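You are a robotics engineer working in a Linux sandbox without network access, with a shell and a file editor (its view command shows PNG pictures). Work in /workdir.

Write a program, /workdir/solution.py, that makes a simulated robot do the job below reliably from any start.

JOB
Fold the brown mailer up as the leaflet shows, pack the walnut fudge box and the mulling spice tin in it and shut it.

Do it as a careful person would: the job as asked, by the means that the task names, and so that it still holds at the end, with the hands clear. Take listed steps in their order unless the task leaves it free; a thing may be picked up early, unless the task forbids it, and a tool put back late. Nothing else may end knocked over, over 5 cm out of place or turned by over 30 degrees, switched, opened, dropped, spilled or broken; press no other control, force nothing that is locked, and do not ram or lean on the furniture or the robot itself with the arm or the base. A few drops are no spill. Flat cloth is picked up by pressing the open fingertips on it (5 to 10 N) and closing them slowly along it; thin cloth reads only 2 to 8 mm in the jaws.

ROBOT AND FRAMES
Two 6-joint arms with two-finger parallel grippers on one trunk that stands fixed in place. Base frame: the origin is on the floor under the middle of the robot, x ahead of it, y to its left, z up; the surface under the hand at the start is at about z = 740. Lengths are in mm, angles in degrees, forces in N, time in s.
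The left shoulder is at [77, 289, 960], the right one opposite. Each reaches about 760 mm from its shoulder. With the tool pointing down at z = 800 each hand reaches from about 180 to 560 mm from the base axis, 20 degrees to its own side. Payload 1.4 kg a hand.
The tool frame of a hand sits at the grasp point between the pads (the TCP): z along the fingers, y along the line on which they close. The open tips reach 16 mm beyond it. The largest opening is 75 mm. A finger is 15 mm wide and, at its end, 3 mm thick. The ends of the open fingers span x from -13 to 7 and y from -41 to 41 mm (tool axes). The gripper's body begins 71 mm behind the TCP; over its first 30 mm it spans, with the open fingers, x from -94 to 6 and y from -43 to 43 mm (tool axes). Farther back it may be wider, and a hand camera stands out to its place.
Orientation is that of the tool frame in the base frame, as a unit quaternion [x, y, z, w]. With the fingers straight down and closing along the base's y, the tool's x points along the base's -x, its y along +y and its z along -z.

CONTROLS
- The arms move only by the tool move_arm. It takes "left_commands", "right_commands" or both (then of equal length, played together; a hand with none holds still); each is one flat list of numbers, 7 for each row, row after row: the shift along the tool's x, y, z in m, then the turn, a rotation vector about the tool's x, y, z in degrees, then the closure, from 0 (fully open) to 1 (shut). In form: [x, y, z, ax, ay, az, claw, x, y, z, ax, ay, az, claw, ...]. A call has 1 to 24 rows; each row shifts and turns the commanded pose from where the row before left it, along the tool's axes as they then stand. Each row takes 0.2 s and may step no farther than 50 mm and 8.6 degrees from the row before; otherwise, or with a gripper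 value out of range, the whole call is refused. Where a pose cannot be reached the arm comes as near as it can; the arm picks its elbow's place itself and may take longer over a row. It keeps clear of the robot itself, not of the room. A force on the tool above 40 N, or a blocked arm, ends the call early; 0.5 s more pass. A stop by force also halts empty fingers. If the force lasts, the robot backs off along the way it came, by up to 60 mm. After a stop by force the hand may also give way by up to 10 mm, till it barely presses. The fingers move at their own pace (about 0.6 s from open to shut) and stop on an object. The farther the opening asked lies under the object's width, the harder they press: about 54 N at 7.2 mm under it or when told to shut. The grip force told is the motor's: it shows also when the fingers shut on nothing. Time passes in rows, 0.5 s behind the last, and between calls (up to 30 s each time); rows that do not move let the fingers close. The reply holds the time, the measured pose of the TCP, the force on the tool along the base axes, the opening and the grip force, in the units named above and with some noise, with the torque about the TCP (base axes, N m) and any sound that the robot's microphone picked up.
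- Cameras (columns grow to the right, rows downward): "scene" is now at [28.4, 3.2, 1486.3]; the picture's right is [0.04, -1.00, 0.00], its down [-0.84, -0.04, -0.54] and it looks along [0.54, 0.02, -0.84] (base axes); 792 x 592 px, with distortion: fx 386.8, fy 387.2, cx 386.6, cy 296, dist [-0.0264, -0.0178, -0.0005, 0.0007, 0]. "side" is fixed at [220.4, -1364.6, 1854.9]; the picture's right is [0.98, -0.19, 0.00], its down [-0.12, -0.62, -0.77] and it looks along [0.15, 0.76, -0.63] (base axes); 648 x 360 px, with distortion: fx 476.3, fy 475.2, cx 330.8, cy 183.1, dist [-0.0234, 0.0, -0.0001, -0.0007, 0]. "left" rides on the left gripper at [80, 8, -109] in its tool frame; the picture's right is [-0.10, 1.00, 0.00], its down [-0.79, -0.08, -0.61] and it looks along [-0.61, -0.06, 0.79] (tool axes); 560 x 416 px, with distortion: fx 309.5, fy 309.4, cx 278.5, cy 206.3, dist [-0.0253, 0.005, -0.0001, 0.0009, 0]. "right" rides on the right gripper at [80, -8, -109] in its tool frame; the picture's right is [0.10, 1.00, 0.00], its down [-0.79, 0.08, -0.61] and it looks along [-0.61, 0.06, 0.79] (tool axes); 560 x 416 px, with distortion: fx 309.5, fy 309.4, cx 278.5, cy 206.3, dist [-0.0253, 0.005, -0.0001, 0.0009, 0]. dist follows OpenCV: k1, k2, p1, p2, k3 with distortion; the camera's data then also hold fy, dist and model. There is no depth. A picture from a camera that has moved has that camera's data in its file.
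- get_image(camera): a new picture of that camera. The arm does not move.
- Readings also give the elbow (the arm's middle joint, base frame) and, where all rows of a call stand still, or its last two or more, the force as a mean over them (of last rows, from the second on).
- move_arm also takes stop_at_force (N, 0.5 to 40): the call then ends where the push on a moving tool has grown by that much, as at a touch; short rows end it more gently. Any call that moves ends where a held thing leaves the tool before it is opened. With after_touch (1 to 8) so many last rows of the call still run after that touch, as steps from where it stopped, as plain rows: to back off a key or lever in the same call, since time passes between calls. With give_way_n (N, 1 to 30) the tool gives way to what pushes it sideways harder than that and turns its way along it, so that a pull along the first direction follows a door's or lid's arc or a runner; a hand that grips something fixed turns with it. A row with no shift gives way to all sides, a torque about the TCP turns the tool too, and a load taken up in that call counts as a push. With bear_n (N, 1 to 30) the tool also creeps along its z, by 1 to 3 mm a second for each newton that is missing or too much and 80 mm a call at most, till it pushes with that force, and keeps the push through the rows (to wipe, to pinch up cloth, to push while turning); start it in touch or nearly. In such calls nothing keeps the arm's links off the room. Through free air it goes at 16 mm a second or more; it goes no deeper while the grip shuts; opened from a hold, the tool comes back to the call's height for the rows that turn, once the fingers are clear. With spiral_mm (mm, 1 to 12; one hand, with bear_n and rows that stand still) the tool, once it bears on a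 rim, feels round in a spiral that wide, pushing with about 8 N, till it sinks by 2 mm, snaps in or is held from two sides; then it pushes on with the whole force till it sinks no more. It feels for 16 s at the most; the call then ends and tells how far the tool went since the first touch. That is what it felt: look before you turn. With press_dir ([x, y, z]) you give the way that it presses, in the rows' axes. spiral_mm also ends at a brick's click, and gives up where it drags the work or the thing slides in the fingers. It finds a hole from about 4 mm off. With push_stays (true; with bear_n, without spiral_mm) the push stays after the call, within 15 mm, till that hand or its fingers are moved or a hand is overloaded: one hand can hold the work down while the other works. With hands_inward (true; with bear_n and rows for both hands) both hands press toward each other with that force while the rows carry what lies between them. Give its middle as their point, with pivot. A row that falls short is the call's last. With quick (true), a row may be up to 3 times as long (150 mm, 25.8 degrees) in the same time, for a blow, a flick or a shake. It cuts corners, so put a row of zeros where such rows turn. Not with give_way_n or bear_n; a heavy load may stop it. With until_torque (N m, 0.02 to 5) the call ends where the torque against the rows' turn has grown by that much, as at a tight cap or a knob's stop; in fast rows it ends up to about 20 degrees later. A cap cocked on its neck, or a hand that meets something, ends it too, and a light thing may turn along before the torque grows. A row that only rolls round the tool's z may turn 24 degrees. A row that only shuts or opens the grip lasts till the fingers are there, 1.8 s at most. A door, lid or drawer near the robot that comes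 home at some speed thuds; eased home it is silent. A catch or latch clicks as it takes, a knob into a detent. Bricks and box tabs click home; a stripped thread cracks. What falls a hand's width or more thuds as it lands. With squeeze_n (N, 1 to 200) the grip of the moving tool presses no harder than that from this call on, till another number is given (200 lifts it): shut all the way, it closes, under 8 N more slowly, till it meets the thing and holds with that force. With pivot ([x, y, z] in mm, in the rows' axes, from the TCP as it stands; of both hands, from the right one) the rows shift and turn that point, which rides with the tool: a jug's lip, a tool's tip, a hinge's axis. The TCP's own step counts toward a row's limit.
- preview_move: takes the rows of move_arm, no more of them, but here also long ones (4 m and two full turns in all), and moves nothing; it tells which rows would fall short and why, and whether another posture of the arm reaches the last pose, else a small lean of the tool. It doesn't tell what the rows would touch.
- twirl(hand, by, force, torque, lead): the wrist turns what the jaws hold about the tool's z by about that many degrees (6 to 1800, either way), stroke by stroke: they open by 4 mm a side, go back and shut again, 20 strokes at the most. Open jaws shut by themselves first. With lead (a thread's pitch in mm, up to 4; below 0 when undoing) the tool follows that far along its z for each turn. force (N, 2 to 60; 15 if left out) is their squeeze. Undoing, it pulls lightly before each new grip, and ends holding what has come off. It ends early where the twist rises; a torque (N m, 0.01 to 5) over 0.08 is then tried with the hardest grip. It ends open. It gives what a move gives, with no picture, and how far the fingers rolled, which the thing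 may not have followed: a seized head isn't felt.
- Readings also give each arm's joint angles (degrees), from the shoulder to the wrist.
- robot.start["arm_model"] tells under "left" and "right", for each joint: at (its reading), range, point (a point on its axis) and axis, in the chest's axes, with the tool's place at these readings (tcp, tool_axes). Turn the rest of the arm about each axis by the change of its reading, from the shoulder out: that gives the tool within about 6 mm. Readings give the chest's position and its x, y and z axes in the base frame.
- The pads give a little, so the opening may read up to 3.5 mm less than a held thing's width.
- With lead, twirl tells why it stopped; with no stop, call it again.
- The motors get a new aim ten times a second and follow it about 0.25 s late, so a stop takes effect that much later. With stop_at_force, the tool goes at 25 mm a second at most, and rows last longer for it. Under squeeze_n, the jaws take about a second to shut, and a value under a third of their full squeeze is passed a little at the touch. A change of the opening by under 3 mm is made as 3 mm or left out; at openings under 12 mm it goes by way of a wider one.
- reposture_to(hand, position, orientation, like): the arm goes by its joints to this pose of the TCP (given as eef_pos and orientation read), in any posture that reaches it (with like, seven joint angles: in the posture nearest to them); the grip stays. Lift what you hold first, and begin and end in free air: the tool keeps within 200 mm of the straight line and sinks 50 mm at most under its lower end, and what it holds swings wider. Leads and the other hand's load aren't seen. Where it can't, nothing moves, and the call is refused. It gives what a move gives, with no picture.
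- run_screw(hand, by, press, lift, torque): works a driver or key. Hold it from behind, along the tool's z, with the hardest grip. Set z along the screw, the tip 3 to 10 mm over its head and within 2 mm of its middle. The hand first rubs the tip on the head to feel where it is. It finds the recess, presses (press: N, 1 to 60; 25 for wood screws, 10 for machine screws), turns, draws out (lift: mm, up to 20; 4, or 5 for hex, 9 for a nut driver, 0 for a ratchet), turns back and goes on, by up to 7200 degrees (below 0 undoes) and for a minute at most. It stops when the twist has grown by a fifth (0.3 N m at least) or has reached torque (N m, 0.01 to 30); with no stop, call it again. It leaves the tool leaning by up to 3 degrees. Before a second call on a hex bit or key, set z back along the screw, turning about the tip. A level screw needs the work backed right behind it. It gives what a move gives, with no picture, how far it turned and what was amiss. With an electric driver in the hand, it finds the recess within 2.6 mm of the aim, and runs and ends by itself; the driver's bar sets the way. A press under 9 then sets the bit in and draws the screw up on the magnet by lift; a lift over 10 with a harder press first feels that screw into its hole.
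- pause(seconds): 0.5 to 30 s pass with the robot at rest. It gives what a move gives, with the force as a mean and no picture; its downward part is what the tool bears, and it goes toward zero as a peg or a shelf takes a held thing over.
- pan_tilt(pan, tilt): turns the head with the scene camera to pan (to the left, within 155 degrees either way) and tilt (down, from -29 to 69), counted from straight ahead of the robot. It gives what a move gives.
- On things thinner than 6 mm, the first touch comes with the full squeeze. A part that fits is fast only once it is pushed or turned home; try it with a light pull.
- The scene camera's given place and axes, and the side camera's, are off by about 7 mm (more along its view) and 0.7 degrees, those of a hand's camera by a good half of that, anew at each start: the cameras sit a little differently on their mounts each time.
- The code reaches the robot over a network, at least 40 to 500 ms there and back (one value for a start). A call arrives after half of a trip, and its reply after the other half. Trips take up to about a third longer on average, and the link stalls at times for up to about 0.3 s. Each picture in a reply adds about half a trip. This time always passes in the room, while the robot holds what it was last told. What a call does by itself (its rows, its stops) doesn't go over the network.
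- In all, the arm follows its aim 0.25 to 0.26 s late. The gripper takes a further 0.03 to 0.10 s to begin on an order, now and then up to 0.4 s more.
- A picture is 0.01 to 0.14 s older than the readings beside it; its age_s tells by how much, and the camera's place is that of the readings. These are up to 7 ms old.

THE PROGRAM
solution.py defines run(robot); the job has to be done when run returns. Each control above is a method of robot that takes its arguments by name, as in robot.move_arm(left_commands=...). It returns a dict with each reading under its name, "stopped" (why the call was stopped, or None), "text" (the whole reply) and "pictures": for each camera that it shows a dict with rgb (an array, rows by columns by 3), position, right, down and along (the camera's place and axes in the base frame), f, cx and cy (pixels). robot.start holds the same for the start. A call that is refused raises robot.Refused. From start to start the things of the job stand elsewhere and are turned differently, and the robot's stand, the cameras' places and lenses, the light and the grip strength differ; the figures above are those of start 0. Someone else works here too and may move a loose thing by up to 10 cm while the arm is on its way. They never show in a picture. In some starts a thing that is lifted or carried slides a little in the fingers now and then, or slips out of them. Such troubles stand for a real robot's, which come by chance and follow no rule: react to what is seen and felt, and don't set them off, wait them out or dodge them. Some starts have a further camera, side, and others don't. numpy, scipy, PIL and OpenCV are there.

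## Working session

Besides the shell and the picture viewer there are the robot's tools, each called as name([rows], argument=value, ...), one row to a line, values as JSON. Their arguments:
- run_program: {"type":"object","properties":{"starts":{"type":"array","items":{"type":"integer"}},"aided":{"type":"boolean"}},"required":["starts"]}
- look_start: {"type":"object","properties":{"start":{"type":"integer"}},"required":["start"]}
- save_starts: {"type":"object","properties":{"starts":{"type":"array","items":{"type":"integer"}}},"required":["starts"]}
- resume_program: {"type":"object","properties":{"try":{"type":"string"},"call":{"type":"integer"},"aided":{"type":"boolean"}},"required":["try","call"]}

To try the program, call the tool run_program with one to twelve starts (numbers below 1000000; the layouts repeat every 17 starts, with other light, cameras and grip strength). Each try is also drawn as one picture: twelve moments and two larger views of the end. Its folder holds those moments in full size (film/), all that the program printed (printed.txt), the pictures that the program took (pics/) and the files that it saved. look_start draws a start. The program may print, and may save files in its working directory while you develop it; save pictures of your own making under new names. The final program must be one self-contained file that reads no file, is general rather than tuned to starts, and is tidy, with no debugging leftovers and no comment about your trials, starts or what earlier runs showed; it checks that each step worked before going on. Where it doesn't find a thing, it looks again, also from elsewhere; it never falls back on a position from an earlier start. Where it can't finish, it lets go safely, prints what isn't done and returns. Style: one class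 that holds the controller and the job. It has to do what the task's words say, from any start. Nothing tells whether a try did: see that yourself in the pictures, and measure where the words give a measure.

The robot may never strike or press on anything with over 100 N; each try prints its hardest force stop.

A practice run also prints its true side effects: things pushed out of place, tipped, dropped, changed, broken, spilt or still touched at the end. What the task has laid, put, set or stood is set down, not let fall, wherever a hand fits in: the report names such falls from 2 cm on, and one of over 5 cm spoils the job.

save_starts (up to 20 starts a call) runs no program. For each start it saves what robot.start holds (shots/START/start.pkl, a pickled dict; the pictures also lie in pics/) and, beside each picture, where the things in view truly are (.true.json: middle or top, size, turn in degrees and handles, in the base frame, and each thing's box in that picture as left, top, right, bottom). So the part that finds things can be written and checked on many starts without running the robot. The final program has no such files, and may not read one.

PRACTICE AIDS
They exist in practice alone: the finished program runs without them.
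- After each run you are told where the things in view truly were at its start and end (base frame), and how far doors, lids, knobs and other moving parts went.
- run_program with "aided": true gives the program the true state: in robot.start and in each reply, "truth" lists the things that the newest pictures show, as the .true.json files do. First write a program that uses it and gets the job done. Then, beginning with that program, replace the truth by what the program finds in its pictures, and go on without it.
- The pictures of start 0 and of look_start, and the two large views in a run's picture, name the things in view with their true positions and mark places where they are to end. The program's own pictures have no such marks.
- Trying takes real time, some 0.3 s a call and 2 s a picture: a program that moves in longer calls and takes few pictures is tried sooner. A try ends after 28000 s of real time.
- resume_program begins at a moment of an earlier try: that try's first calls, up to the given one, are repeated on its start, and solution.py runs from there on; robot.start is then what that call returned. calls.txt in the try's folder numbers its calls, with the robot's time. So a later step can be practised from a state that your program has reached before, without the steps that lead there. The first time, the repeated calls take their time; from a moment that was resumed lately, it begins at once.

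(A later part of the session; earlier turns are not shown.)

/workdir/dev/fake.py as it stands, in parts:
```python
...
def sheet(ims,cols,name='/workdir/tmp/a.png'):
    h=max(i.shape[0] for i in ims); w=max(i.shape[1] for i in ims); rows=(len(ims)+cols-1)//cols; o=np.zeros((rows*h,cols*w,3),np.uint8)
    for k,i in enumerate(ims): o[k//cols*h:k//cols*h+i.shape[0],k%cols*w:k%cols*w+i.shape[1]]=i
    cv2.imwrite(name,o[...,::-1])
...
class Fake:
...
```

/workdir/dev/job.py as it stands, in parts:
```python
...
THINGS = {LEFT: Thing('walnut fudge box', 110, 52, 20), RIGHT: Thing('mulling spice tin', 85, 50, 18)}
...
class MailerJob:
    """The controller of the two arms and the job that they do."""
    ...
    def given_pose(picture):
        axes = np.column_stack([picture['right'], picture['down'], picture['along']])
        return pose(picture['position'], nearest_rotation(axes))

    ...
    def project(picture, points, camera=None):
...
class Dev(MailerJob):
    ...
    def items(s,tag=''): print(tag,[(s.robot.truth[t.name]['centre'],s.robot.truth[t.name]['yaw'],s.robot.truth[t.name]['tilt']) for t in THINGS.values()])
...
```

```bash
cd /workdir; cat dev/harness.py dev/mk.sh; for n in 26 27 29 30 32 33; do echo "--- e$n"; cat dev/e$n.py; done
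```

```text
# ======================================================================== DEV
import pickle, base64, time, zlib
np.set_printoptions(precision=1, suppress=True, linewidth=170)
class Spy:
    def __init__(s, robot, n=0):
        s.t=0; s.r=robot; s.start=robot.start; s.n=n; s.truth={}; s.seen=[]; s.Refused=robot.Refused; s.note(robot.start)
    def note(s,r):
        for t in r.get('truth') or []: s.truth[t['name'].replace('brown mailer ','')]=t
        s.seen=[t['name'].replace('brown mailer ','') for t in r.get('truth') or []]; s.t=r.get('time_s',getattr(s,'t',0))
    def __getattr__(s,name):
        def call(**kw):
            r=getattr(s.r,name)(**kw); s.n+=1; s.note(r)
            odd=[l for l in r['text'].split('\n') if l and not any(l.startswith(x) for x in ('time_s','left_','right_','chest','head','left joints','right joints'))]
            if odd and name!='get_image': print('  [%d]'%s.n,' | '.join(odd)[:300])
            return r
        return call
class Dev(MailerJob):
    def __init__(s, robot, state=None):
        s.pics=[]
        if state is None: MailerJob.__init__(s, Spy(robot))
        else:
            d=pickle.loads(zlib.decompress(base64.b64decode(state))); s.robot=Spy(robot,d.pop('_n')); s.robot.truth={**d.pop('_truth'),**s.robot.truth}; s.things={}; s.heard=''; s.folds={}; s.__dict__.update(d); s.key={h:Key(*k) for h,k in s.key.items()}; s.reply=robot.start
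    def mark(s,name):
        s.hold([LEFT],1)
        d={k:v for k,v in s.__dict__.items() if k not in('robot','reply','pics') and not k.startswith('dbg')}; d['key']={h:tuple(k) for h,k in s.key.items()}; d['_n']=s.robot.n; d['_truth']=s.robot.truth
        open(f'state_{name}.txt','w').write(base64.b64encode(zlib.compress(pickle.dumps(d))).decode()); print(f'== {name}: call {s.robot.n} t={s.robot.t} cpu={time.process_time():.0f}')
    def look(s,hand=None):
        p=MailerJob.look(s,hand); s.pics.append({**{k:v for k,v in p.items() if k!='smooth'},'n':s.robot.n,'hand':hand,'box':s.box,'truth':dict(s.robot.truth),'seen':s.robot.seen,'tools':{h:(s.where(h),s.opening(h)) for h in NAME},'q':{h:s.motors(h) for h in NAME}}); return p
    def dump(s): pickle.dump(s.pics,open('pics.pkl','wb'))
    def show(s,h,tag=''):
        W=inverse(s.box)@s.where(h); K=inverse(s.box)@s.key[h].pose
        print(f'{s.robot.n} {tag} {NAME[h][0]} tip',place(W,TIP),'err',place(W,TIP)-place(K,TIP),'rot',turn_of(W[:3,:3]@K[:3,:3].T),'F',s.felt(h),'w',s.opening(h),'g',s.reply[NAME[h]+'_grasp_force'])
    def angles(s,tag=''):
        ab=lambda n:''.join(w[0] for w in n.split()) if ' ' in n else n
        m=s.robot.truth.get('brown mailer')
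        if 'back wall' not in s.robot.seen:
            w=[place(inverse(s.true_box()),s.robot.truth[n]['centre']) for n in ('left back ear','right back ear','left lid wing','right lid wing') if n in s.robot.seen]
            tag+=' (bw~%s)'%[round(np.degrees(np.arctan2(p[2]-1.5,p[0]-59))) for p in w]
        print(f'{s.robot.n} {tag} box',m['centre'],m['yaw'],m['tilt'],' '.join(f"{ab(n)}={t['now']:.0f}" for n,t in sorted(s.robot.truth.items()) if 'now' in t and n in s.robot.seen and abs(t['now'])>=.5))
    def true_box(s):
        if type(s.robot.r).__name__=='Fake' and s.box is not None: return s.box
        m=s.robot.truth['brown mailer']; return pose([m['centre'][0],m['centre'][1],TABLE],rz(m['yaw']+90))
    def true_things(s):
        for h,t in THINGS.items():
            m=s.robot.truth[t.name]; s.things[h]=pose([*m['centre'][:2],TABLE],rz(m['yaw']))
    def items(s,tag=''): print(tag,[(s.robot.truth[t.name]['centre'],s.robot.truth[t.name]['yaw'],s.robot.truth[t.name]['tilt']) for t in THINGS.values()])
    def dbg(s,tag,hands=(LEFT,RIGHT)):
        s.angles(tag); B=inverse(s.true_box())
        print('    ',' '.join(f"{NAME[h][0]} "+'/'.join(str(np.round(place(B@s.where(h),[5,k*(s.opening(h)/2+1.2),16]),1).tolist()) for k in ((1,-1) if s.opening(h)>8 else (0,)))+f" F{s.felt(h).round().astype(int).tolist()} w{s.opening(h):.0f} g{s.reply[NAME[h]+'_grasp_force']:.0f}" for h in hands).replace(', ',','))
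#!/bin/bash
# usage: mk.sh experiment.py [state file]
cd /workdir; cat src/[0-8]*.py dev/harness.py > solution.py
if [ -n "$2" ]; then echo "STATE='$(cat $2)'" >> solution.py; else echo "STATE=None" >> solution.py; fi
cat $1 >> solution.py; cat src/[0-8]*.py dev/harness.py > dev/job.py; python3 -c "import ast;ast.parse(open('solution.py').read())"
--- e26
def run(robot):
    j=Dev(robot)
    try: job(j)
    except Stuck as e: print('STUCK',e); j.dbg('stuck')
    j.dump()
def job(j):
    j.park(); p=j.look(); j.box=j.true_box(); j.true_things()
    cam,w,n=j.sight_blank(p); j.scene_fix=j.box@cam@inverse(p['pose'])
    for h in NAME: j.calibrate(h); print('cal',j.dbg_cal[4])
    j.look(); j.box=j.true_box(); j.true_things(); j.mark('cal')
    j.carry({h:pose([360,390*h,TABLE]) for h in NAME}); j.park(); j.look(); j.items('parked')
    goal=pose([np.clip(380,j.box[0,3]-90,j.box[0,3]+75),0,TABLE])
    for k in range(3):
        j.drag(goal); j.park(); j.look(); j.angles('dragged'); j.box=j.true_box(); e=twist_of(inverse(goal)@j.box)
        if np.abs(e[:2]).max()<20 and abs(e[5])<5: break
    j.mark('std')
    for end in (1,-1):
        j.raise_wall(end); j.park(); j.look(); j.angles('parked'); j.box=j.true_box(); j.mark('w%d'%end)
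    j.folds={('front',0):max(70,j.robot.truth.get('front wall',{'now':84})['now'])+3,('back',0):66}
    for h in (LEFT,RIGHT):
        j.steady(-h,pose([400,0,TABLE]) if h==LEFT else None); j.dbg('steady',[-h])
        for wall in ('back','front'): j.fold_ear(h,wall)
        j.park([h]); j.let_go(-h); j.look(); j.angles('free'); j.box=j.true_box()
    j.mark('ears'); h=RIGHT; j.folds['back',0]=60
    j.steady(-h); j.raise_side(h); j.bend_side(h); j.let_go(-h); j.prop_back(-h); j.mark('propped'); j.lock_side(h); j.unprop(-h); j.park([-h]); j.angles('free'); j.box=j.true_box(); j.mark('side1')
    if 'click' not in j.heard: return
    h=LEFT; j.steady(-h,pose([400,0,TABLE])); j.raise_side(h); j.bend_side(h); j.mark('bent2'); j.lock_side(h); j.let_go(-h); j.park(); j.look(); j.angles('free'); j.box=j.true_box(); j.mark('side2')
--- e27
def run(robot):
    j=Dev(robot,STATE)
    try: job(j)
    except Stuck as e: print('STUCK',e); j.dbg('stuck')
    j.dump()
def job(j):
    for k in range(2):
        j.true_things(); G={h:pose([360,390*h,TABLE]) for h in NAME if np.linalg.norm(j.things[h][:2,3]-[360,390*h])>30}
        if G: j.carry(G); j.park(); j.look(); j.items('parked')
    goal=pose([np.clip(380,j.box[0,3]-90,j.box[0,3]+75),0,TABLE])
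    for k in range(3):
        j.slide(goal); j.park(); j.look(); j.angles('dragged'); j.box=j.true_box(); e=twist_of(inverse(goal)@j.box)
        if np.abs(e[:2]).max()<15 and abs(e[5])<4: break
    j.mark('std'); end=1
    def both(*keys): return {h:[j.pinch(h,end,*n,**o) for *n,o in keys] for h in NAME}
    free=dict(force=0)
    j.travel(both((-3,OPEN,dict(free,lift=70)),(-3,OPEN,dict(free,lift=8)))); j.settle(NAME); j.dbg('above')
    j.move(both((-3,OPEN,dict(free,lift=0)),(-4,OPEN,{})),4); j.dbg('down')
    j.move(both(*[(-4+k/3,max(a,68),dict(ask=a)) for k,a in enumerate((71,67,63,59.5))]),8,squeeze_n=8); j.dbg('closed')
    j.move(both((5,66,48,dict(ask=55,force=21))),4); j.dbg('5')
    j.move(both((16,66,48,dict(ask=53,force=21))),8); j.dbg('16')
    j.move(both((28,62,53,dict(ask=48,force=14))),8); j.dbg('28')
--- e29
def run(robot):
    j=Dev(robot,STATE)
    try: job(j)
    except Stuck as e: print('STUCK',e); j.dbg('stuck')
    j.dump()
def job(j):
    j.look(); j.box=j.true_box()
    for end in (1,-1):
        j.raise_wall(end); j.park(); j.look(); j.angles('parked'); j.box=j.true_box(); j.mark('w%d'%end)
    j.folds={('front',0):max(70,j.robot.truth.get('front wall',{'now':84})['now'])+3,('back',0):66}
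    for h in (LEFT,RIGHT):
        j.steady(-h,pose([400,0,TABLE]) if h==LEFT else None); j.dbg('steady',[-h])
        for wall in ('back','front'): j.fold_ear(h,wall)
        j.park([h]); j.let_go(-h); j.look(); j.angles('free'); j.box=j.true_box()
    j.mark('ears'); h=RIGHT; j.folds['back',0]=60
    j.steady(-h); j.raise_side(h); j.bend_side(h); j.let_go(-h); j.prop_back(-h); j.mark('propped'); j.lock_side(h); j.unprop(-h); j.park([-h]); j.angles('free'); j.box=j.true_box(); j.mark('side1')
    if 'click' not in j.heard: return
    h=LEFT; j.steady(-h,pose([400,0,TABLE])); j.raise_side(h); j.bend_side(h); j.mark('bent2'); j.lock_side(h); j.let_go(-h); j.park(); j.look(); j.angles('free'); j.box=j.true_box(); j.mark('side2')
--- e30
def run(robot):
    j=Dev(robot,STATE)
    try: job(j)
    except Stuck as e: print('STUCK',e); j.dbg('stuck')
    j.dump()
def job(j):
    j.look(); j.box=j.true_box(); j.true_things(); j.folds['front',0]=89
    j.travel({RIGHT:j.spot(RIGHT,[-15,94,110],ry(-28)@DOWN)}); j.seat_top(RIGHT); j.park(); j.look(); j.angles('seated'); j.box=j.true_box()
    j.pack(LEFT,3); j.park([LEFT]); j.look(); j.items('fudge'); j.box=j.true_box(); j.pack(RIGHT,23); j.park(); j.look(); j.items('both'); j.angles(); j.box=j.true_box(); j.mark('packed')
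    for h in NAME:
        j.steady(-h); j.fold_wing(h); j.park([h]); j.let_go(-h); j.look(); j.angles('free'); j.box=j.true_box()
    j.park(); j.mark('wings')
    j.tuck_in(LEFT); j.mark('tucked'); j.press_lid(LEFT); j.park(); j.look(); j.angles('end'); j.robot.pause(seconds=10); j.look(); j.angles('end')
--- e32
def run(robot):
    j=Dev(robot,STATE)
    try: job(j)
    except Stuck as e: print('STUCK',e); j.dbg('stuck')
    j.dump()
def job(j):
    j.travel({RIGHT:Key(j.spot(RIGHT,[-15,94,110],ry(-28)@DOWN),0)}); j.seat_top(RIGHT); j.folds['tuck',0]=0
    for h in NAME:
        j.steady(-h)
        if h==LEFT: j.crease_tuck(h); j.look()
        j.fold_wing(h); j.park([h]); j.let_go(-h); j.look(); j.angles('free'); j.box=j.true_box()
    j.hold_top(RIGHT); j.mark('wings')
    j.tuck_in(LEFT); j.look(); j.mark('tucked'); j.press_lid(LEFT); j.park(); j.look(); j.angles('end'); j.robot.pause(seconds=10); j.look(); j.angles('end')
--- e33
def run(robot):
    j=Dev(robot,STATE)
    try: job(j)
    except Stuck as e: print('STUCK',e); j.dbg('stuck')
    j.dump()
def job(j):
    j.tuck_in(LEFT); j.press_lid(LEFT); j.park(); j.look(); j.angles('end'); j.robot.pause(seconds=10); j.look(); j.angles('end'); j.mark('shut')
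```

```bash
cd /workdir; cat dev/fake.py dev/sheet.py dev/t18.py; ls runs | tail -30; ls shots/0 shots/0/pics; cat shots/0/pics/*scene.true.json | head -c 2500
```

```text
import sys; sys.path.insert(0,'/workdir/dev')
from job import *
from scipy.spatial import ConvexHull
def boxpts(x,y,z): return np.array([[a,b,c] for a in x for b in y for c in z],float)
def hand_parts(w):
    parts=[]
    for s in(1,-1):
        sec=[(16,-3,6,2.5),(0,-15,6,5),(-20,-35,6,10),(-35,-50,6,18),(-52,-94,6,28),(-66,-94,6,28)]
        for a,b in zip(sec,sec[1:]):
            parts.append(('f%+d'%s,np.vstack([boxpts([x0,x1],[s*w/2,s*min(w/2+t,max(52,w/2+18))],[z]) for z,x0,x1,t in(a,b)])))
    parts.append(('rail',boxpts([-94,6],[-52,52],[-66,-100])))
    t=np.linspace(0,6.28,10); parts.append(('motor',np.array([[-44+31*np.cos(a),31*np.sin(a),z] for a in t for z in(-100,-190)])))
    parts.append(('wrist',boxpts([-80,-8],[-40,40],[-190,-275])))
    parts.append(('cam',boxpts([69,91],[-19,19],[-98,-122]))); parts.append(('stalk',np.vstack([boxpts([70,80],[-6,6],[-112,-120]),boxpts([-15,-5],[-6,6],[-135,-145])])))
    return parts
_c={}
def hand_cloud(w):
    w=round(w)
    if w not in _c:
        P=[];L=[]
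        for n,p in hand_parts(w):
            for tri in ConvexHull(p).simplices:
                a,b,c=p[tri]; k=int(max(np.linalg.norm(b-a),np.linalg.norm(c-a),np.linalg.norm(c-b))/(2.5 if n[0]=='f' else 6))+1
                g=np.array([(i/k,j/k) for i in range(k+1) for j in range(k+1-i)]); q=a+g[:,:1]*(b-a)+g[:,1:]*(c-a); P.append(q); L+=[n]*len(q)
        P=np.vstack(P); _,i=np.unique(np.round(P/1.5),axis=0,return_index=True); _c[w]=(P[i],np.array(L)[i])
    return _c[w]
def polydist(P,c):
    d=np.full(len(P),1e9); ins=np.ones(len(P),bool); sg=np.sign(np.sum(c[:,0]*np.roll(c[:,1],-1)-c[:,1]*np.roll(c[:,0],-1)))
    for a,b in zip(c,np.roll(c,-1,0)):
        e=b-a; t=np.clip((P-a)@e/(e@e),0,1); d=np.minimum(d,np.linalg.norm(P-a-t[:,None]*e,axis=1)); ins&=sg*(e[0]*(P[:,1]-a[1])-e[1]*(P[:,0]-a[0]))>=0
    return np.where(ins,-d,d)
def clear(B,folds,M,w,lim=8):
    P,L=hand_cloud(w); W=place(M,P); out={}
    def rec(n,d):
        i=d.argmin()
        if d[i]<lim: out[n]=(round(float(d[i]),1),f'{L[i]}@{P[i,2]:.0f}' if L[i][0]=='f' else str(L[i]))
    rec('table',W[:,2]-TABLE); rec('deck',np.maximum(W[:,0]-152,W[:,2]-895)-10)
    for k,Fr in panel_frames(folds).items():
        Q=place(inverse(B@Fr),W); d=polydist(Q[:,:2],panel_corners(*k)); h=np.abs(Q[:,2]-1.5)-1.5
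        rec(k[0]+' LR'[k[1]].strip(),np.where((d<0)&(h<0),np.maximum(d,h),np.hypot(np.maximum(d,0),np.maximum(h,0))))
    return out
def handgap(A,wa,Bm,wb):
    from scipy.spatial import cKDTree
    return cKDTree(place(A,hand_cloud(wa)[0][::3])).query(place(Bm,hand_cloud(wb)[0][::3]))[0].min()
def draw(B,folds,tools,az=200,el=25,size=(420,330),sc=.8,ctr=(20,0,70)):
    a,e=np.radians([az,el]); d=np.array([np.cos(a)*np.cos(e),np.sin(a)*np.cos(e),np.sin(e)]); r=unit(np.cross([0,0,1],d)); u=np.cross(d,r)
    im=np.full((size[1],size[0],3),235,np.uint8); zb=np.full(im.shape[:2],-1e9); faces=[]
    for k,Fr in panel_frames(folds).items():
        c=panel_corners(*k); faces.append((place(Fr,np.c_[c,np.full(len(c),1.5)]),np.array([215,170,110]),1))
    for (M,w),col in zip(tools,([90,110,200],[90,180,110])):
        for n,p in hand_parts(w):
            for t in ConvexHull(p).simplices: faces.append((place(inverse(B)@M,p[t]),np.array(col),0))
    gy,gx=np.mgrid[:size[1],:size[0]]
    for f,col,ed in faces:
        q=np.c_[(f-ctr)@r*sc+size[0]/2,-(f-ctr)@u*sc+size[1]/2]; n=np.cross(f[1]-f[0],f[-1]-f[0]); n/=np.linalg.norm(n)+1e-9
        m=np.zeros(im.shape[:2],np.uint8); cv2.fillPoly(m,[np.round(q).astype(np.int32)],1)
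        if ed: cv2.polylines(m,[np.round(q).astype(np.int32)],True,2)
        c=np.linalg.lstsq(np.c_[q,np.ones(len(q))],f@d,rcond=None)[0]; ok=m>0; z=np.full(m.shape,-1e9); z[ok]=np.clip(c[0]*gx[ok]+c[1]*gy[ok]+c[2],(f@d).min(),(f@d).max()); ok&=z>zb
        zb[ok]=z[ok]; im[ok]=col*(.55+.45*abs(n@unit([.3,.5,.8]))); im[ok&(m==2)]=40
    return im
def sheet(ims,cols,name='/workdir/tmp/a.png'):
    h=max(i.shape[0] for i in ims); w=max(i.shape[1] for i in ims); rows=(len(ims)+cols-1)//cols; o=np.zeros((rows*h,cols*w,3),np.uint8)
    for k,i in enumerate(ims): o[k//cols*h:k//cols*h+i.shape[0],k%cols*w:k%cols*w+i.shape[1]]=i
    cv2.imwrite(name,o[...,::-1])
class Refused(Exception): pass
class Fake:
    Refused=Refused
    def __init__(s,n=9,state=None):
        s.start=pickle.load(open(f'/workdir/shots/{n}/start.pkl','rb')); s.k=MailerJob(s); s.r=dict(s.start); s.t=0
        import json; s.start['truth']=s.truth=json.load(open(f'/workdir/shots/{n}/pics/000_scene.true.json'))['things']
        m=s.truth[0]; s.B=pose([*m['centre'][:2],TABLE],rz(m['yaw']+90)); s.cmd=dict(s.k.command); s.q=dict(s.k.joints); s.w={h:75 for h in NAME}; s.trace=[]
        if state:
            d=pickle.loads(zlib.decompress(base64.b64decode(state))); s.cmd=dict(d['command']); s.q=dict(d['joints']); s.k.error=d['error']; s.B=d['box']; s.w={h:d['key'][h][1] for h in NAME}
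            s.truth=list(d['_truth'].values()); s.start={**s.start,**s.reply(),'pictures':s.start['pictures']}
    def reply(s):
        r=dict(time_s=round(s.t,1),stopped=None,text='',truth=s.truth,pictures={})
        for h,n in NAME.items():
            q=np.zeros(7); q[JOINTS]=s.q[h]
            r.update({n+'_eef_pos':s.cmd[h][:3,3],n+'_orientation':Rotation.from_matrix(s.cmd[h][:3,:3]).as_quat(),n+'_joint angles':q,n+'_width':s.w[h],n+'_ft_force':[0,0,0.],n+"_grasp_force":5,n+'_moment':[0,0,0]})
        return r
    def move_arm(s,left_commands=None,right_commands=None,**kw):
        C={h:np.reshape(c,(-1,7)) for h,c in((1,left_commands),(-1,right_commands)) if c is not None}; n={len(c) for c in C.values()}; assert len(n)==1; n=n.pop(); assert n<=24
        for i in range(n):
            for h,c in C.items():
                x=c[i]
                if np.linalg.norm(x[:3])>.05 or np.linalg.norm(x[3:6])>8.6: raise Refused(f'row too long {x}')
                s.cmd[h]=s.cmd[h]@twist(np.r_[x[:3]*1000,x[3:6]]); s.q[h],e=s.k.solve(h,s.cmd[h],s.q[h]); s.w[h]=max(75*(1-x[6]),55*(47<75*(1-x[6])<49)); assert e<1
            s.t+=.2
        s.t+=.7; return s.reply()
    def pause(s,seconds): return s.reply()
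    def get_image(s,camera):
        p=dict(s.start['pictures'][camera]); h={'left':1,'right':-1}.get(camera)
        if h:
            C=s.k.true_pose(h,s.q[h])@s.k.mount[h]; p.update(position=C[:3,3],right=C[:3,0],down=C[:3,1],along=C[:3,2])
        C=s.k.given_pose(p); im=np.zeros_like(p['rgb']); im[:]=(150,155,135); o=s.k.blank_outline(); o=np.vstack([a+(b-a)*np.linspace(0,1,8)[:,None] for a,b in zip(o,np.roll(o,-1,0))])
        cv2.fillPoly(im,[(s.k.project(p,place(s.B,np.c_[o,o[:,0]*0+3]),C).clip(-3e3,3e3)*16).astype(np.int32)],(205,165,110),cv2.LINE_AA,4)
        if h:
            for n,pt in hand_parts(s.w[h])[:10]: cv2.fillConvexPoly(im,cv2.convexHull((s.k.project(p,pt,s.k.mount[h])*16).astype(np.int32)),(50,50,50),cv2.LINE_AA,4)
        p['rgb']=im; return dict(pictures={camera:p},text='',stopped=None,truth=s.truth)
if __name__=='__main__':
    import runpy,os; os.chdir('/workdir/tmp'); g=runpy.run_path('/workdir/solution.py'); g['run'](Fake(int(sys.argv[1]),g.get('STATE')))
import sys,glob,cv2,numpy as np
d=sys.argv[1]; fs=sorted(glob.glob(f'/workdir/runs/{d}*/pics/*.png')); sel=[fs[int(i)] for i in sys.argv[3:]] or fs; cols=int(sys.argv[2])
ims=[]
for f in sel:
    im=cv2.imread(f)
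    if 'scene' in f: im=cv2.resize(im[130:130+277,210:210+373],(560,416),interpolation=cv2.INTER_CUBIC)
    im=cv2.resize(im,(560,416)); im=(255*(im/255.)**.8).astype(np.uint8); cv2.putText(im,f.split('/')[-1][:-4],(5,15),0,.5,(0,255,255),1); ims.append(im)
while len(ims)%cols: ims.append(ims[0]*0)
cv2.imwrite('/workdir/tmp/a.png',np.vstack([np.hstack(ims[i:i+cols]) for i in range(0,len(ims),cols)]))
from fake import *
np.set_printoptions(precision=2,suppress=True,linewidth=200)
for n in range(17):
    f=Fake(n); j=f.k; p=dict(f.start['pictures']['scene']); p['pose']=j.given_pose(p); T={t['name']:t for t in f.truth}
    sm=gaussian_filter(p['rgb'].astype(np.float32),(.7,.7,0))
    def samp(P): px=j.project(p,P).reshape(-1,2); return np.stack([map_coordinates(sm[...,k],[px[:,1],px[:,0]],order=1) for k in range(3)],-1)
    g=lambda a,b,z:np.stack(np.meshgrid(np.linspace(-a,a,15),np.linspace(-b,b,15),[z]),-1).reshape(-1,3)
    out=[]
    for t in THINGS.values():
        if t.name not in T: out.append('-'); continue
        m=T[t.name]; M=pose([*m['centre'][:2],740],rz(m['yaw'])); c=np.median(samp(place(M,g(15,30,t.height))),0); ring=samp(place(M,np.vstack([g(60,5,0)+[0,80,0],g(60,5,0)-[0,80,0],g(5,60,0)+[55,0,0]])));tb=np.percentile(ring,65,0)
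        d=np.log(c+6)-np.log(tb+6); out.append(f"L{d.mean():5.2f} rg{d[0]-d[1]:5.2f} rb{d[0]-d[2]:5.2f}")
    d=np.log(np.median(samp(place(f.B,g(50,80,3))),0)+6)-np.log(tb+6)
    print(n,tb.round(),out,f"card L{d.mean():5.2f} rg{d[0]-d[1]:5.2f} rb{d[0]-d[2]:5.2f}",round(p['f']),T[t.name].get('size'))
035_start9
036_start9
037_start9
038_start9
039_start9
040_start9
041_start9
042_start9
043_start9
044_start9
045_start9
046_start9
047_start9
048_start9
049_start0
049_start14
049_start8
050_start14
050_start4
050_start8
051_start4
052_start9
053_start9
054_start4
055_start4
056_start4
057_start4
058_start4
059_start4
060_start4
shots/0:
pics
start.pkl

shots/0/pics:
000_left.json
000_left.png
000_left.true.json
000_right.json
000_right.png
000_right.true.json
000_scene.json
000_scene.png
000_scene.true.json
000_side.json
000_side.png
000_side.true.json
{"time_s": 0.0, "things": [{"name": "brown mailer", "centre": [371.0, -37.0, 741.0], "size": [196.0, 118.0, 3.0], "yaw": -75.0, "tilt": 0, "foot_top_z": [740.0, 743.0], "box": [364, 316, 468, 382]}, {"name": "walnut fudge box", "centre": [422.0, 274.0, 750.0], "size": [110.0, 52.0, 20.0], "yaw": -93.0, "tilt": 0, "foot_top_z": [740.0, 760.0], "box": [247, 303, 296, 332]}, {"name": "brown mailer inside", "top": [375.0, -36.0, 743.0], "size": [152.0, 91.0], "yaw": -75.0}, {"name": "mulling spice tin", "centre": [411.0, -343.0, 749.0], "size": [85.0, 50.0, 18.0], "yaw": -93.0, "tilt": 0, "foot_top_z": [740.0, 758.0], "box": [536, 322, 580, 348]}, {"name": "brown mailer left wall top", "centre": [329.0, 123.0, 741.0], "moves": "turns", "axis": [0.97, 0.26, 0.0], "pivot": [330.0, 119.0, 741.0], "now": 0.0, "shut_open": [90.0, 0.0], "box": [333, 337, 343, 387]}, {"name": "brown mailer left inner wall", "centre": [320.0, 156.0, 741.0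], "handles": [[314.0, 178.0, 741.0]], "moves": "turns", "axis": [0.97, 0.26, 0.0], "pivot": [328.0, 126.0, 741.0], "now": 0.0, "shut_open": [90.0, 0.0], "box": [304, 338, 340, 392]}, {"name": "brown mailer left outer wall", "centre": [338.0, 89.0, 741.0], "moves": "turns", "axis": [0.97, 0.26, 0.0], "pivot": [346.0, 58.0, 741.0], "now": -0.0, "shut_open": [90.0, 0.0], "box": [335, 330, 376, 389]}, {"name": "brown mailer right front ear", "centre": [315.0, -177.0, 741.0], "handles": [[325.0, -196.0, 741.0]], "moves": "turns", "axis": [-0.97, -0.26, 0.0], "pivot": [307.0, -152.0, 741.0], "now": -0.0, "shut_open": [90.0, 0.0], "box": [467, 360, 499, 391]}, {"name": "brown mailer front wall", "centre": [284.0, -60.0, 741.0], "moves": "turns", "axis": [-0.26, 0.97, 0.0], "pivot": [314.0, -52.0, 741.0], "now": 0.0, "shut_open": [90.0, 0.0], "box": [377, 363, 477, 412]}, {"name": "brown mailer left front ear", "centre": [254.0, 58.0, 741.0], "handles": [[252.0, 79.0, 741.0]], "moves": "turns", "axis": [0.97, 0.26, 0.0], "pivot": [258.0, 32.0, 741.0], "now": -0.0, "shut_open": [90.0, 0.0], "box": [351, 383, 383, 413]}, {"name": "brown mailer right outer wall", "centre": [404.0, -163.0, 741.0], "moves": "turns", "axis": [-0.97, -0.26, 0.0], "pivot": [396.0, -132.0, 741.0], "now": -0.0, "shut_open": [90.0, 0.0], "box": [456, 310, 498, 363]}, {"name": "brown mailer left back ear", "centre": [426.0, 103.0, 741.0], "handles": [[417.0, 122.0, 741.0]], "moves": "turns", "axis": [0.97, 0.26, 0.0], "pivot": [435.0, 78.0, 741.0], "now": 0.0, "shut_ope
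```

View /workdir/start0/pics/000_scene.png

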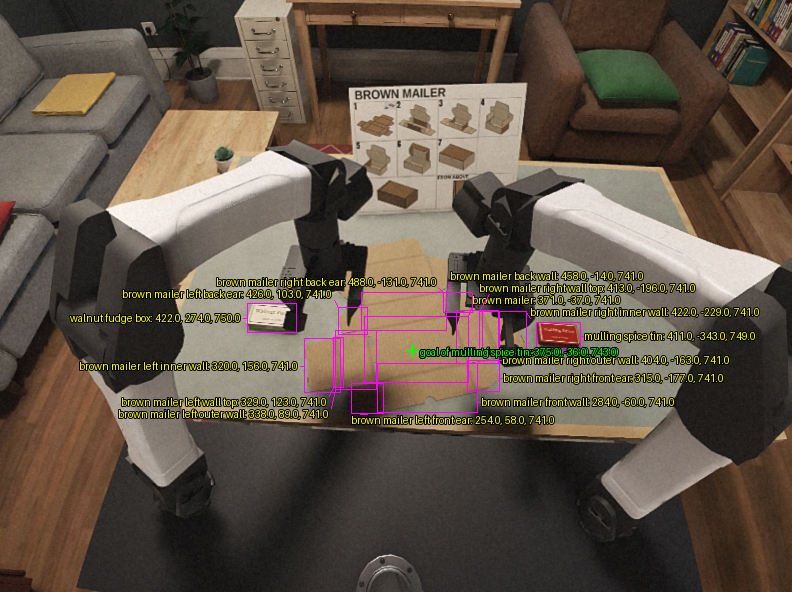

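```bash
cd /workdir; cat > dev/pp.py <<'EOF'
import pickle,glob,sys,numpy as np
def load(run):
    out=[]
    for d in sorted(glob.glob(f'/workdir/runs/{run}*')):
        try: P=pickle.load(open(d+'/pics.pkl','rb'))
        except Exception as e: continue
        for i,p in enumerate(P): p['id']=f"{d.split('/')[-1][:3]}s{d.split('start')[-1]}:{i}"; out.append(p)
    return out
if __name__=='__main__':
    for r in sys.argv[1:]:
        for p in load(r):
            if p['hand']: continue
            T=p['truth']; ab=lambda n:''.join(w[0] for w in n.split()) if ' ' in n else n
            print(p['id'],p['n'],T['brown mailer']['centre'][:2],T['brown mailer']['yaw'],' '.join(f"{ab(n)}={t['now']:.0f}" for n,t in sorted(T.items()) if 'now' in t and n in p['seen'] and abs(t['now'])>=2))
EOF
python3 dev/pp.py 036 040 042 044 049 050 051 052 053 054 056 057 058 059 060
```

```text
036s9:0 111 [399.0, -30.0] -96.0 lbe=11 llw=-6 rlw=-11
036s9:1 126 [399.0, -29.0] -96.0 lbe=10 llw=-6 rlw=-11
042s9:0 201 [391.0, 10.0] -94.0 bw=84 lbe=95 lfe=88 llw=-6 rbe=90 rfe=90 riw=94 rlw=-4 row=90 rwt=76
044s9:0 219 [396.0, 0.0] -90.0 lbe=86 lfe=87 llw=-6 rfe=84 riw=61 rlw=-4 row=50 rwt=46
049s0:0 2 [371.0, -37.0] -75.0 
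049s14:0 2 [449.0, -8.0] -80.0 
049s14:25 72 [438.0, 0.0] -81.0 
049s14:26 85 [438.0, 0.0] -81.0 
049s14:27 92 [400.0, -3.0] -87.0 
049s14:28 99 [390.0, -1.0] -88.0 
049s8:0 2 [320.0, 95.0] -61.0 
049s8:25 72 [320.0, 95.0] -61.0 
049s8:26 85 [320.0, 95.0] -61.0 
049s8:27 92 [360.0, 28.0] -58.0 
049s8:28 99 [371.0, 19.0] -60.0 
049s8:29 106 [395.0, 18.0] -63.0 
050s14:0 2 [449.0, -8.0] -80.0 
050s14:25 72 [449.0, -8.0] -80.0 
050s14:26 85 [449.0, -8.0] -80.0 
050s14:27 91 [397.0, -2.0] -86.0 
050s4:0 2 [272.0, -24.0] -107.0 
050s4:25 71 [272.0, -24.0] -106.0 
050s4:26 84 [272.0, -24.0] -106.0 
050s4:27 90 [313.0, 13.0] -106.0 
050s8:0 2 [320.0, 95.0] -61.0 
050s8:25 71 [320.0, 95.0] -61.0 
050s8:26 84 [320.0, 95.0] -61.0 
050s8:27 90 [338.0, 17.0] -70.0 
051s4:0 84 [272.0, -24.0] -106.0 
051s4:1 91 [348.0, 1.0] -90.0 
052s9:0 242 [401.0, -3.0] -91.0 lbe=87 lfe=88 liw=43 llw=-6 low=51 lwt=55 rbe=90 rfe=90 riw=98 rlw=-11 row=90 rwt=81
053s9:0 243 [394.0, -3.0] -90.0 lbe=90 lfe=90 liw=98 llw=-6 low=90 lwt=81 rbe=90 rfe=90 riw=98 rlw=-11 row=90 rwt=81
054s4:0 93 [348.0, 1.0] -90.0 
054s4:1 107 [346.0, 2.0] -89.0 llw=-10 rlw=-10
054s4:2 128 [337.0, 38.0] -96.0 llw=-10 rlw=-10
054s4:3 150 [401.0, 3.0] -90.0 bw=62 fw=85 lbe=87 lfe=88 rlw=-10
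054s4:4 169 [402.0, 3.0] -89.0 bw=59 fw=85 lbe=87 lfe=88 llw=-10 rbe=91 rfe=87
054s4:5 238 [395.0, -1.0] -90.0 lfe=90 liw=92 llw=-10 low=90 lwt=87 rbe=90 rfe=90 riw=99 rlw=-10 row=90 rwt=80
056s4:0 240 [395.0, -1.0] -90.0 liw=92 llw=-10 low=90 lwt=87 riw=99 rlw=-10 row=90 rwt=80
056s4:1 247 [395.0, -1.0] -90.0 liw=92 llw=-10 low=90 lwt=87 riw=99 rlw=-10 row=90 rwt=80
056s4:2 262 [395.0, -1.0] -90.0 liw=92 llw=-10 low=90 lwt=87 riw=99 rlw=-9 row=90 rwt=80
056s4:3 277 [395.0, -1.0] -90.0 liw=92 llw=-10 low=90 lwt=87 riw=99 rlw=-9 row=90 rwt=80
056s4:4 293 [394.0, -1.0] -90.0 bw=89 fw=89 liw=92 llw=94 low=90 lwt=87 riw=99 rlw=-9 row=90 rwt=80
056s4:5 308 [394.0, -1.0] -90.0 bw=89 fw=90 liw=92 llw=94 low=90 lwt=87 riw=99 rlw=96 row=90 rwt=80
056s4:6 332 [405.0, -1.0] -92.0 llw=94 low=90 lwt=87 riw=99 rlw=96 row=90 rwt=80 tf=17
056s4:7 334 [405.0, -1.0] -92.0 llw=94 low=90 lwt=87 riw=99 rlw=96 row=90 rwt=80 tf=17
057s4:0 321 [400.0, 0.0] -92.0 bw=89 fw=90 liw=92 llw=94 low=90 lwt=87 riw=99 rlw=96 row=90 rwt=80 tf=46
057s4:1 330 [404.0, 0.0] -93.0 bw=91 fw=91 llw=94 low=90 lwt=87 lid=66 rlw=96 row=90 rwt=80 tf=68
057s4:2 340 [437.0, -2.0] -101.0 liw=92 llw=94 low=90 lwt=87 riw=99 rlw=95 row=90 rwt=80 tf=57
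057s4:3 342 [437.0, -2.0] -101.0 liw=92 llw=94 low=90 lwt=87 riw=99 rlw=95 row=90 rwt=80 tf=57
058s4:0 320 [394.0, -1.0] -90.0 bw=89 fw=90 liw=92 llw=94 low=90 lwt=87 riw=99 rlw=96 row=90 rwt=80 tf=44
058s4:1 330 [407.0, -4.0] -96.0 bw=90 fw=90 llw=94 low=90 lwt=87 lid=75 riw=99 rlw=96 row=90 rwt=80 tf=50
058s4:2 339 [407.0, -4.0] -96.0 llw=94 low=90 lwt=87 riw=99 rlw=96 row=90 rwt=80 tf=38
058s4:3 341 [407.0, -4.0] -96.0 llw=94 low=90 lwt=87 riw=99 rlw=96 row=90 rwt=80 tf=38
059s4:0 297 [396.0, -2.0] -90.0 bw=90 fw=90 liw=92 llw=-10 low=90 lwt=87 rlw=-9 row=90 rwt=93 tf=51
059s4:1 307 [395.0, -1.0] -90.0 bw=89 fw=90 liw=92 llw=93 low=90 lwt=87 riw=86 rlw=-9 row=90 rwt=93 tf=51
059s4:2 322 [395.0, 0.0] -89.0 bw=89 fw=89 liw=92 llw=93 low=90 lwt=87 riw=86 rlw=94 row=90 rwt=93 tf=51
059s4:3 334 [398.0, 0.0] -90.0 bw=91 fw=89 llw=93 low=90 lwt=87 lid=68 rlw=94 row=90 rwt=93 tf=72
059s4:4 343 [397.0, 0.0] -90.0 llw=93 low=90 lwt=87 rlw=94 row=90 rwt=93 tf=50
059s4:5 345 [397.0, 0.0] -90.0 llw=93 low=90 lwt=87 rlw=94 row=90 rwt=93 tf=50
060s4:0 342 [403.0, 0.0] -91.0 liw=92 llw=93 low=90 lwt=87 riw=87 rlw=94 row=90 rwt=93
060s4:1 344 [403.0, 0.0] -91.0 liw=92 llw=93 low=90 lwt=87 riw=87 rlw=94 row=90 rwt=93
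```

```bash
cd /workdir; cat > dev/v1.py <<'EOF'
from fake import *
import pp
P={p['id']:p for r in ('036','044','052','054','056','059','060') for p in pp.load(r)}
ims=[]
for k in sys.argv[1:]:
    p=P[k]; c=MailerJob.project(p,np.array([[*p['truth']['brown mailer']['centre'][:2],790.]]))[0].astype(int)
    im=p['rgb'][c[1]-125:c[1]+75,c[0]-135:c[0]+135]; im=cv2.resize(im,None,fx=2.2,fy=2.2,interpolation=cv2.INTER_CUBIC); cv2.putText(im,k,(5,15),0,.5,(255,255,0),1); ims.append(im)
sheet(ims,3)
EOF
cd dev; python3 v1.py 054s4:1 054s4:2 054s4:3 054s4:4 054s4:5 059s4:2 036s9:1 052s9:0 060s4:0
```

```text
(no output)
```

View /workdir/tmp/a.png

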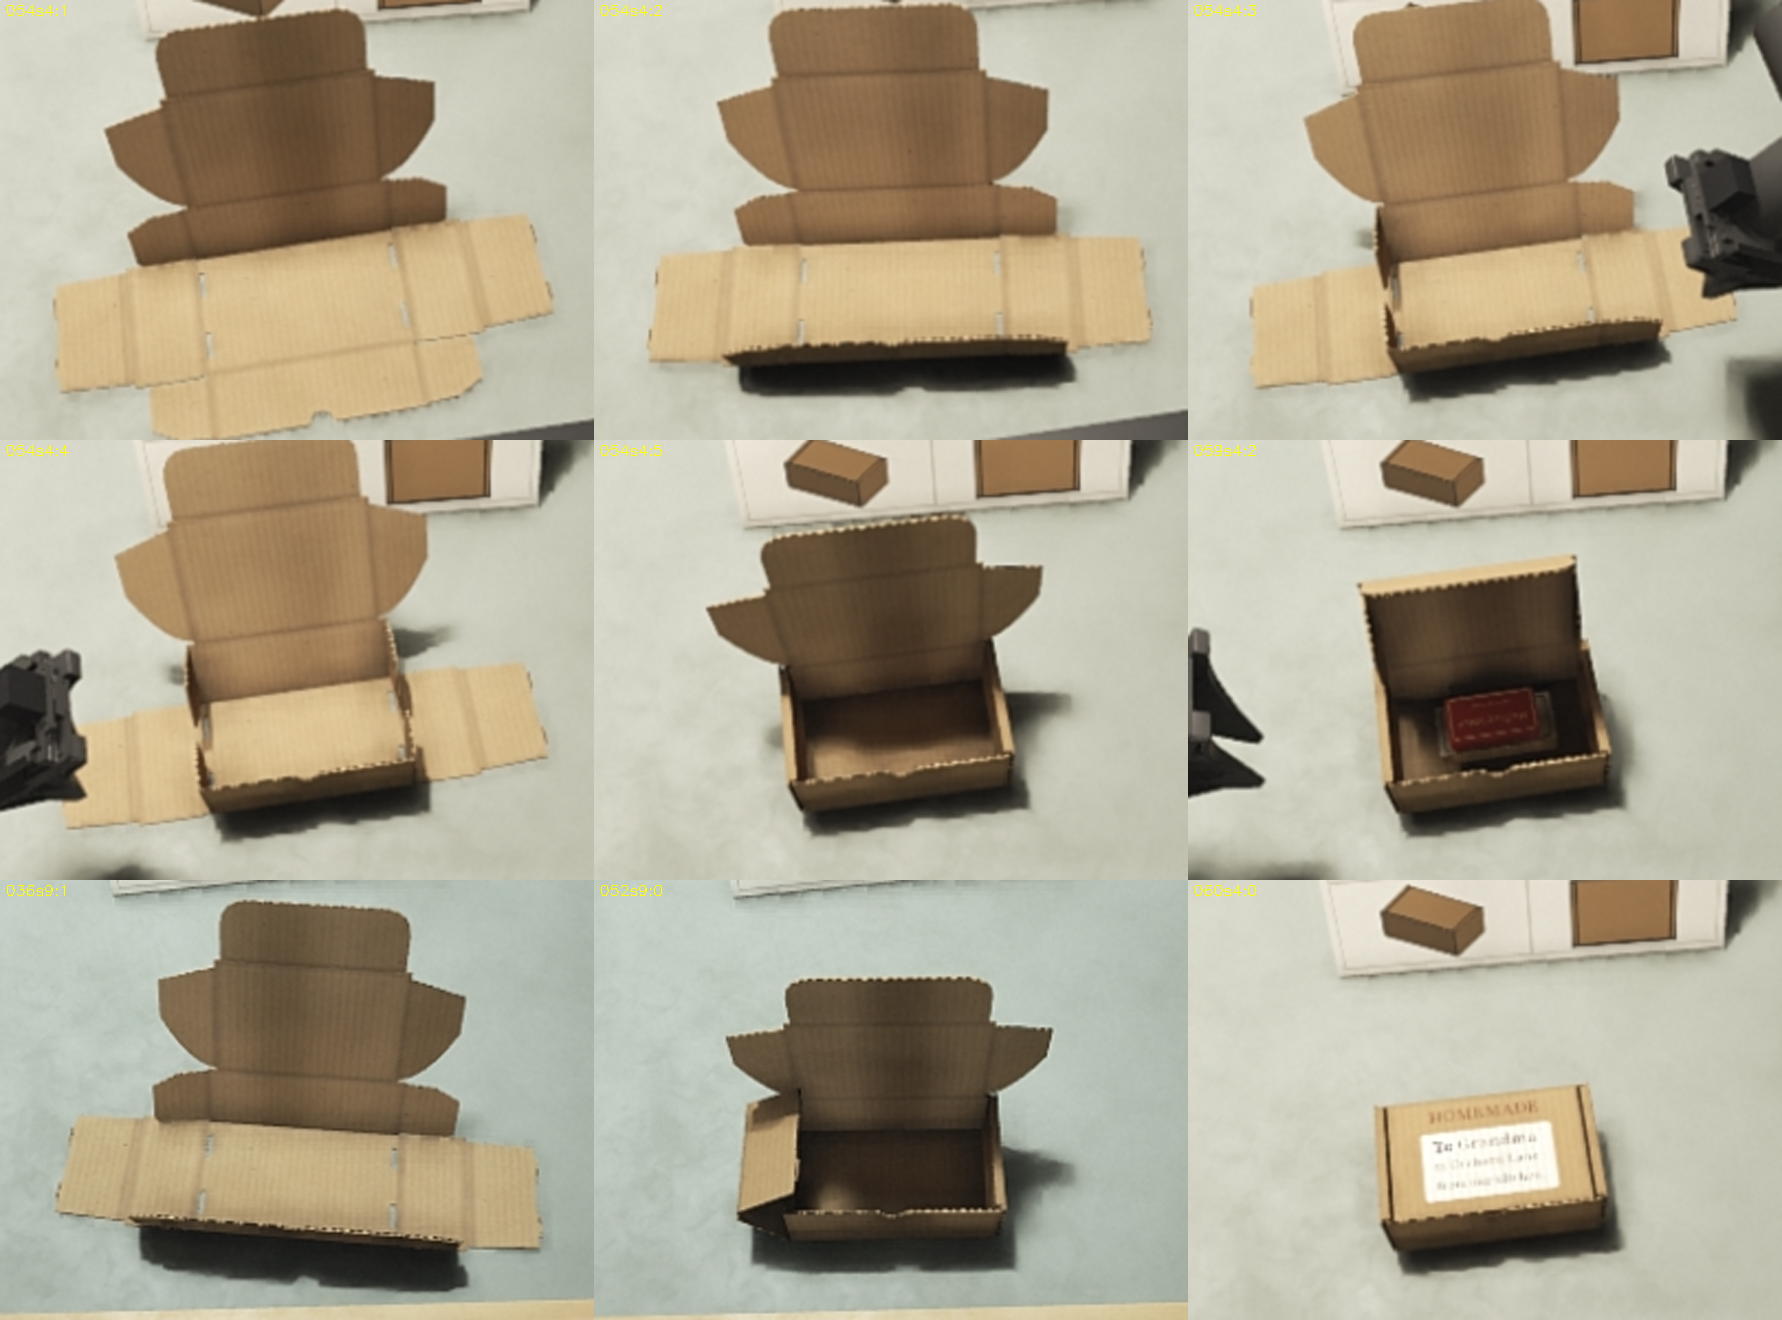

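```bash
cd /workdir; for d in runs/049* runs/050*; do echo $d $(stat -c %y $d/printed.txt | cut -c12-19) $(stat -c %y $d/pics/* | sort | head -1 | cut -c12-19) $(tail -1 $d/calls.txt | cut -c1-60); done; ls runs/050_start8; cat > dev/v2.py <<'EOF'
from fake import *
ims=[]
for n in range(17):
    f=Fake(n); j=f.k; p=dict(f.start['pictures']['scene']); p['pose']=j.given_pose(p); T={t['name']:t for t in f.truth}
    m=T['brown mailer']; s=f"{n} blank {m['centre'][:2]} {m['yaw']}"
    for t in THINGS.values():
        if t.name not in T: s+=' -'; ims.append(np.zeros((150,200,3),np.uint8)); continue
        m=T[t.name]; s+=f" | {m['centre'][:2]} {m['yaw']}"
        c=j.project(p,np.array([m['centre']]))[0].astype(int); im=cv2.resize(p['rgb'][c[1]-30:c[1]+30,c[0]-40:c[0]+40],None,fx=2.5,fy=2.5,interpolation=cv2.INTER_CUBIC); cv2.putText(im,str(n),(5,15),0,.5,(255,255,0),1); ims.append(im)
    print(s,f.start['head pan, tilt'])
sheet(ims,8)
EOF
cd dev; python3 v2.py
```

```text
runs/049_start0 21:10:13 00:00:00 54 100.7 s get_image
runs/049_start14 21:13:04 00:00:00 120 248.2 s move_arm
runs/049_start8 21:11:59 00:00:00 107 199.2 s move_arm
runs/050_start14 21:23:38 00:00:00 112 229.7 s move_arm
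runs/050_start4 21:23:33 00:00:00 111 236.2 s move_arm
runs/050_start8 21:23:20 00:00:00 111 216.8 s move_arm
calls.txt
film
film.png
pics
pics.pkl
printed.txt
solution.py
state_cal.txt
state_std.txt
0 blank [371.0, -37.0] -75.0 | [422.0, 274.0] -93.0 | [411.0, -343.0] -93.0 [2.5, 57.0]
1 blank [370.0, 121.0] -83.0 | [399.0, 478.0] -88.0 | [443.0, -190.0] -102.0 [14.9, 62.7]
2 blank [407.0, 55.0] -110.0 | [489.0, 379.0] -78.0 | [482.0, -251.0] -80.0 [-3.3, 58.1]
3 blank [419.0, -17.0] -72.0 | [482.0, 275.0] -78.0 | [489.0, -351.0] -96.0 [-6.0, 58.0]
4 blank [272.0, -24.0] -107.0 | [328.0, 281.0] -102.0 | [344.0, -349.0] -73.0 [-8.8, 68.3]
5 blank [413.0, -81.0] -98.0 | [437.0, 274.0] -103.0 | [479.0, -360.0] -97.0 [-2.6, 60.7]
6 blank [427.0, 8.0] -85.0 | [492.0, 307.0] -92.0 | [454.0, -302.0] -99.0 [-4.8, 53.5]
7 blank [393.0, 77.0] -70.0 | [396.0, 364.0] -81.0 | [414.0, -250.0] -60.0 [2.1, 63.6]
8 blank [320.0, 95.0] -61.0 | [373.0, 409.0] -83.0 | [393.0, -192.0] -68.0 [10.6, 65.9]
9 blank [405.0, -68.0] -94.0 | [436.0, 265.0] -119.0 | [462.0, -382.0] -77.0 [-2.3, 60.5]
10 blank [329.0, 90.0] -58.0 | [350.0, 386.0] -90.0 | [342.0, -267.0] -98.0 [11.5, 66.0]
11 blank [319.0, 28.0] -129.0 | [363.0, 383.0] -102.0 | [357.0, -271.0] -78.0 [3.1, 60.1]
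12 blank [325.0, 164.0] -85.0 | [372.0, 461.0] -97.0 | [345.0, -169.0] -118.0 [19.3, 63.9]
13 blank [303.0, -9.0] -91.0 | [345.0, 327.0] -78.0 | [355.0, -322.0] -82.0 [-2.3, 67.0]
14 blank [449.0, -8.0] -80.0 | [451.0, 338.0] -81.0 | [464.0, -319.0] -83.0 [1.5, 58.1]
15 blank [282.0, -49.0] -109.0 | [312.0, 255.0] -90.0 | [316.0, -357.0] -82.0 [-10.9, 60.1]
16 blank [333.0, 18.0] -67.0 | [362.0, 380.0] -79.0 | [371.0, -276.0] -96.0 [7.4, 62.0]
```

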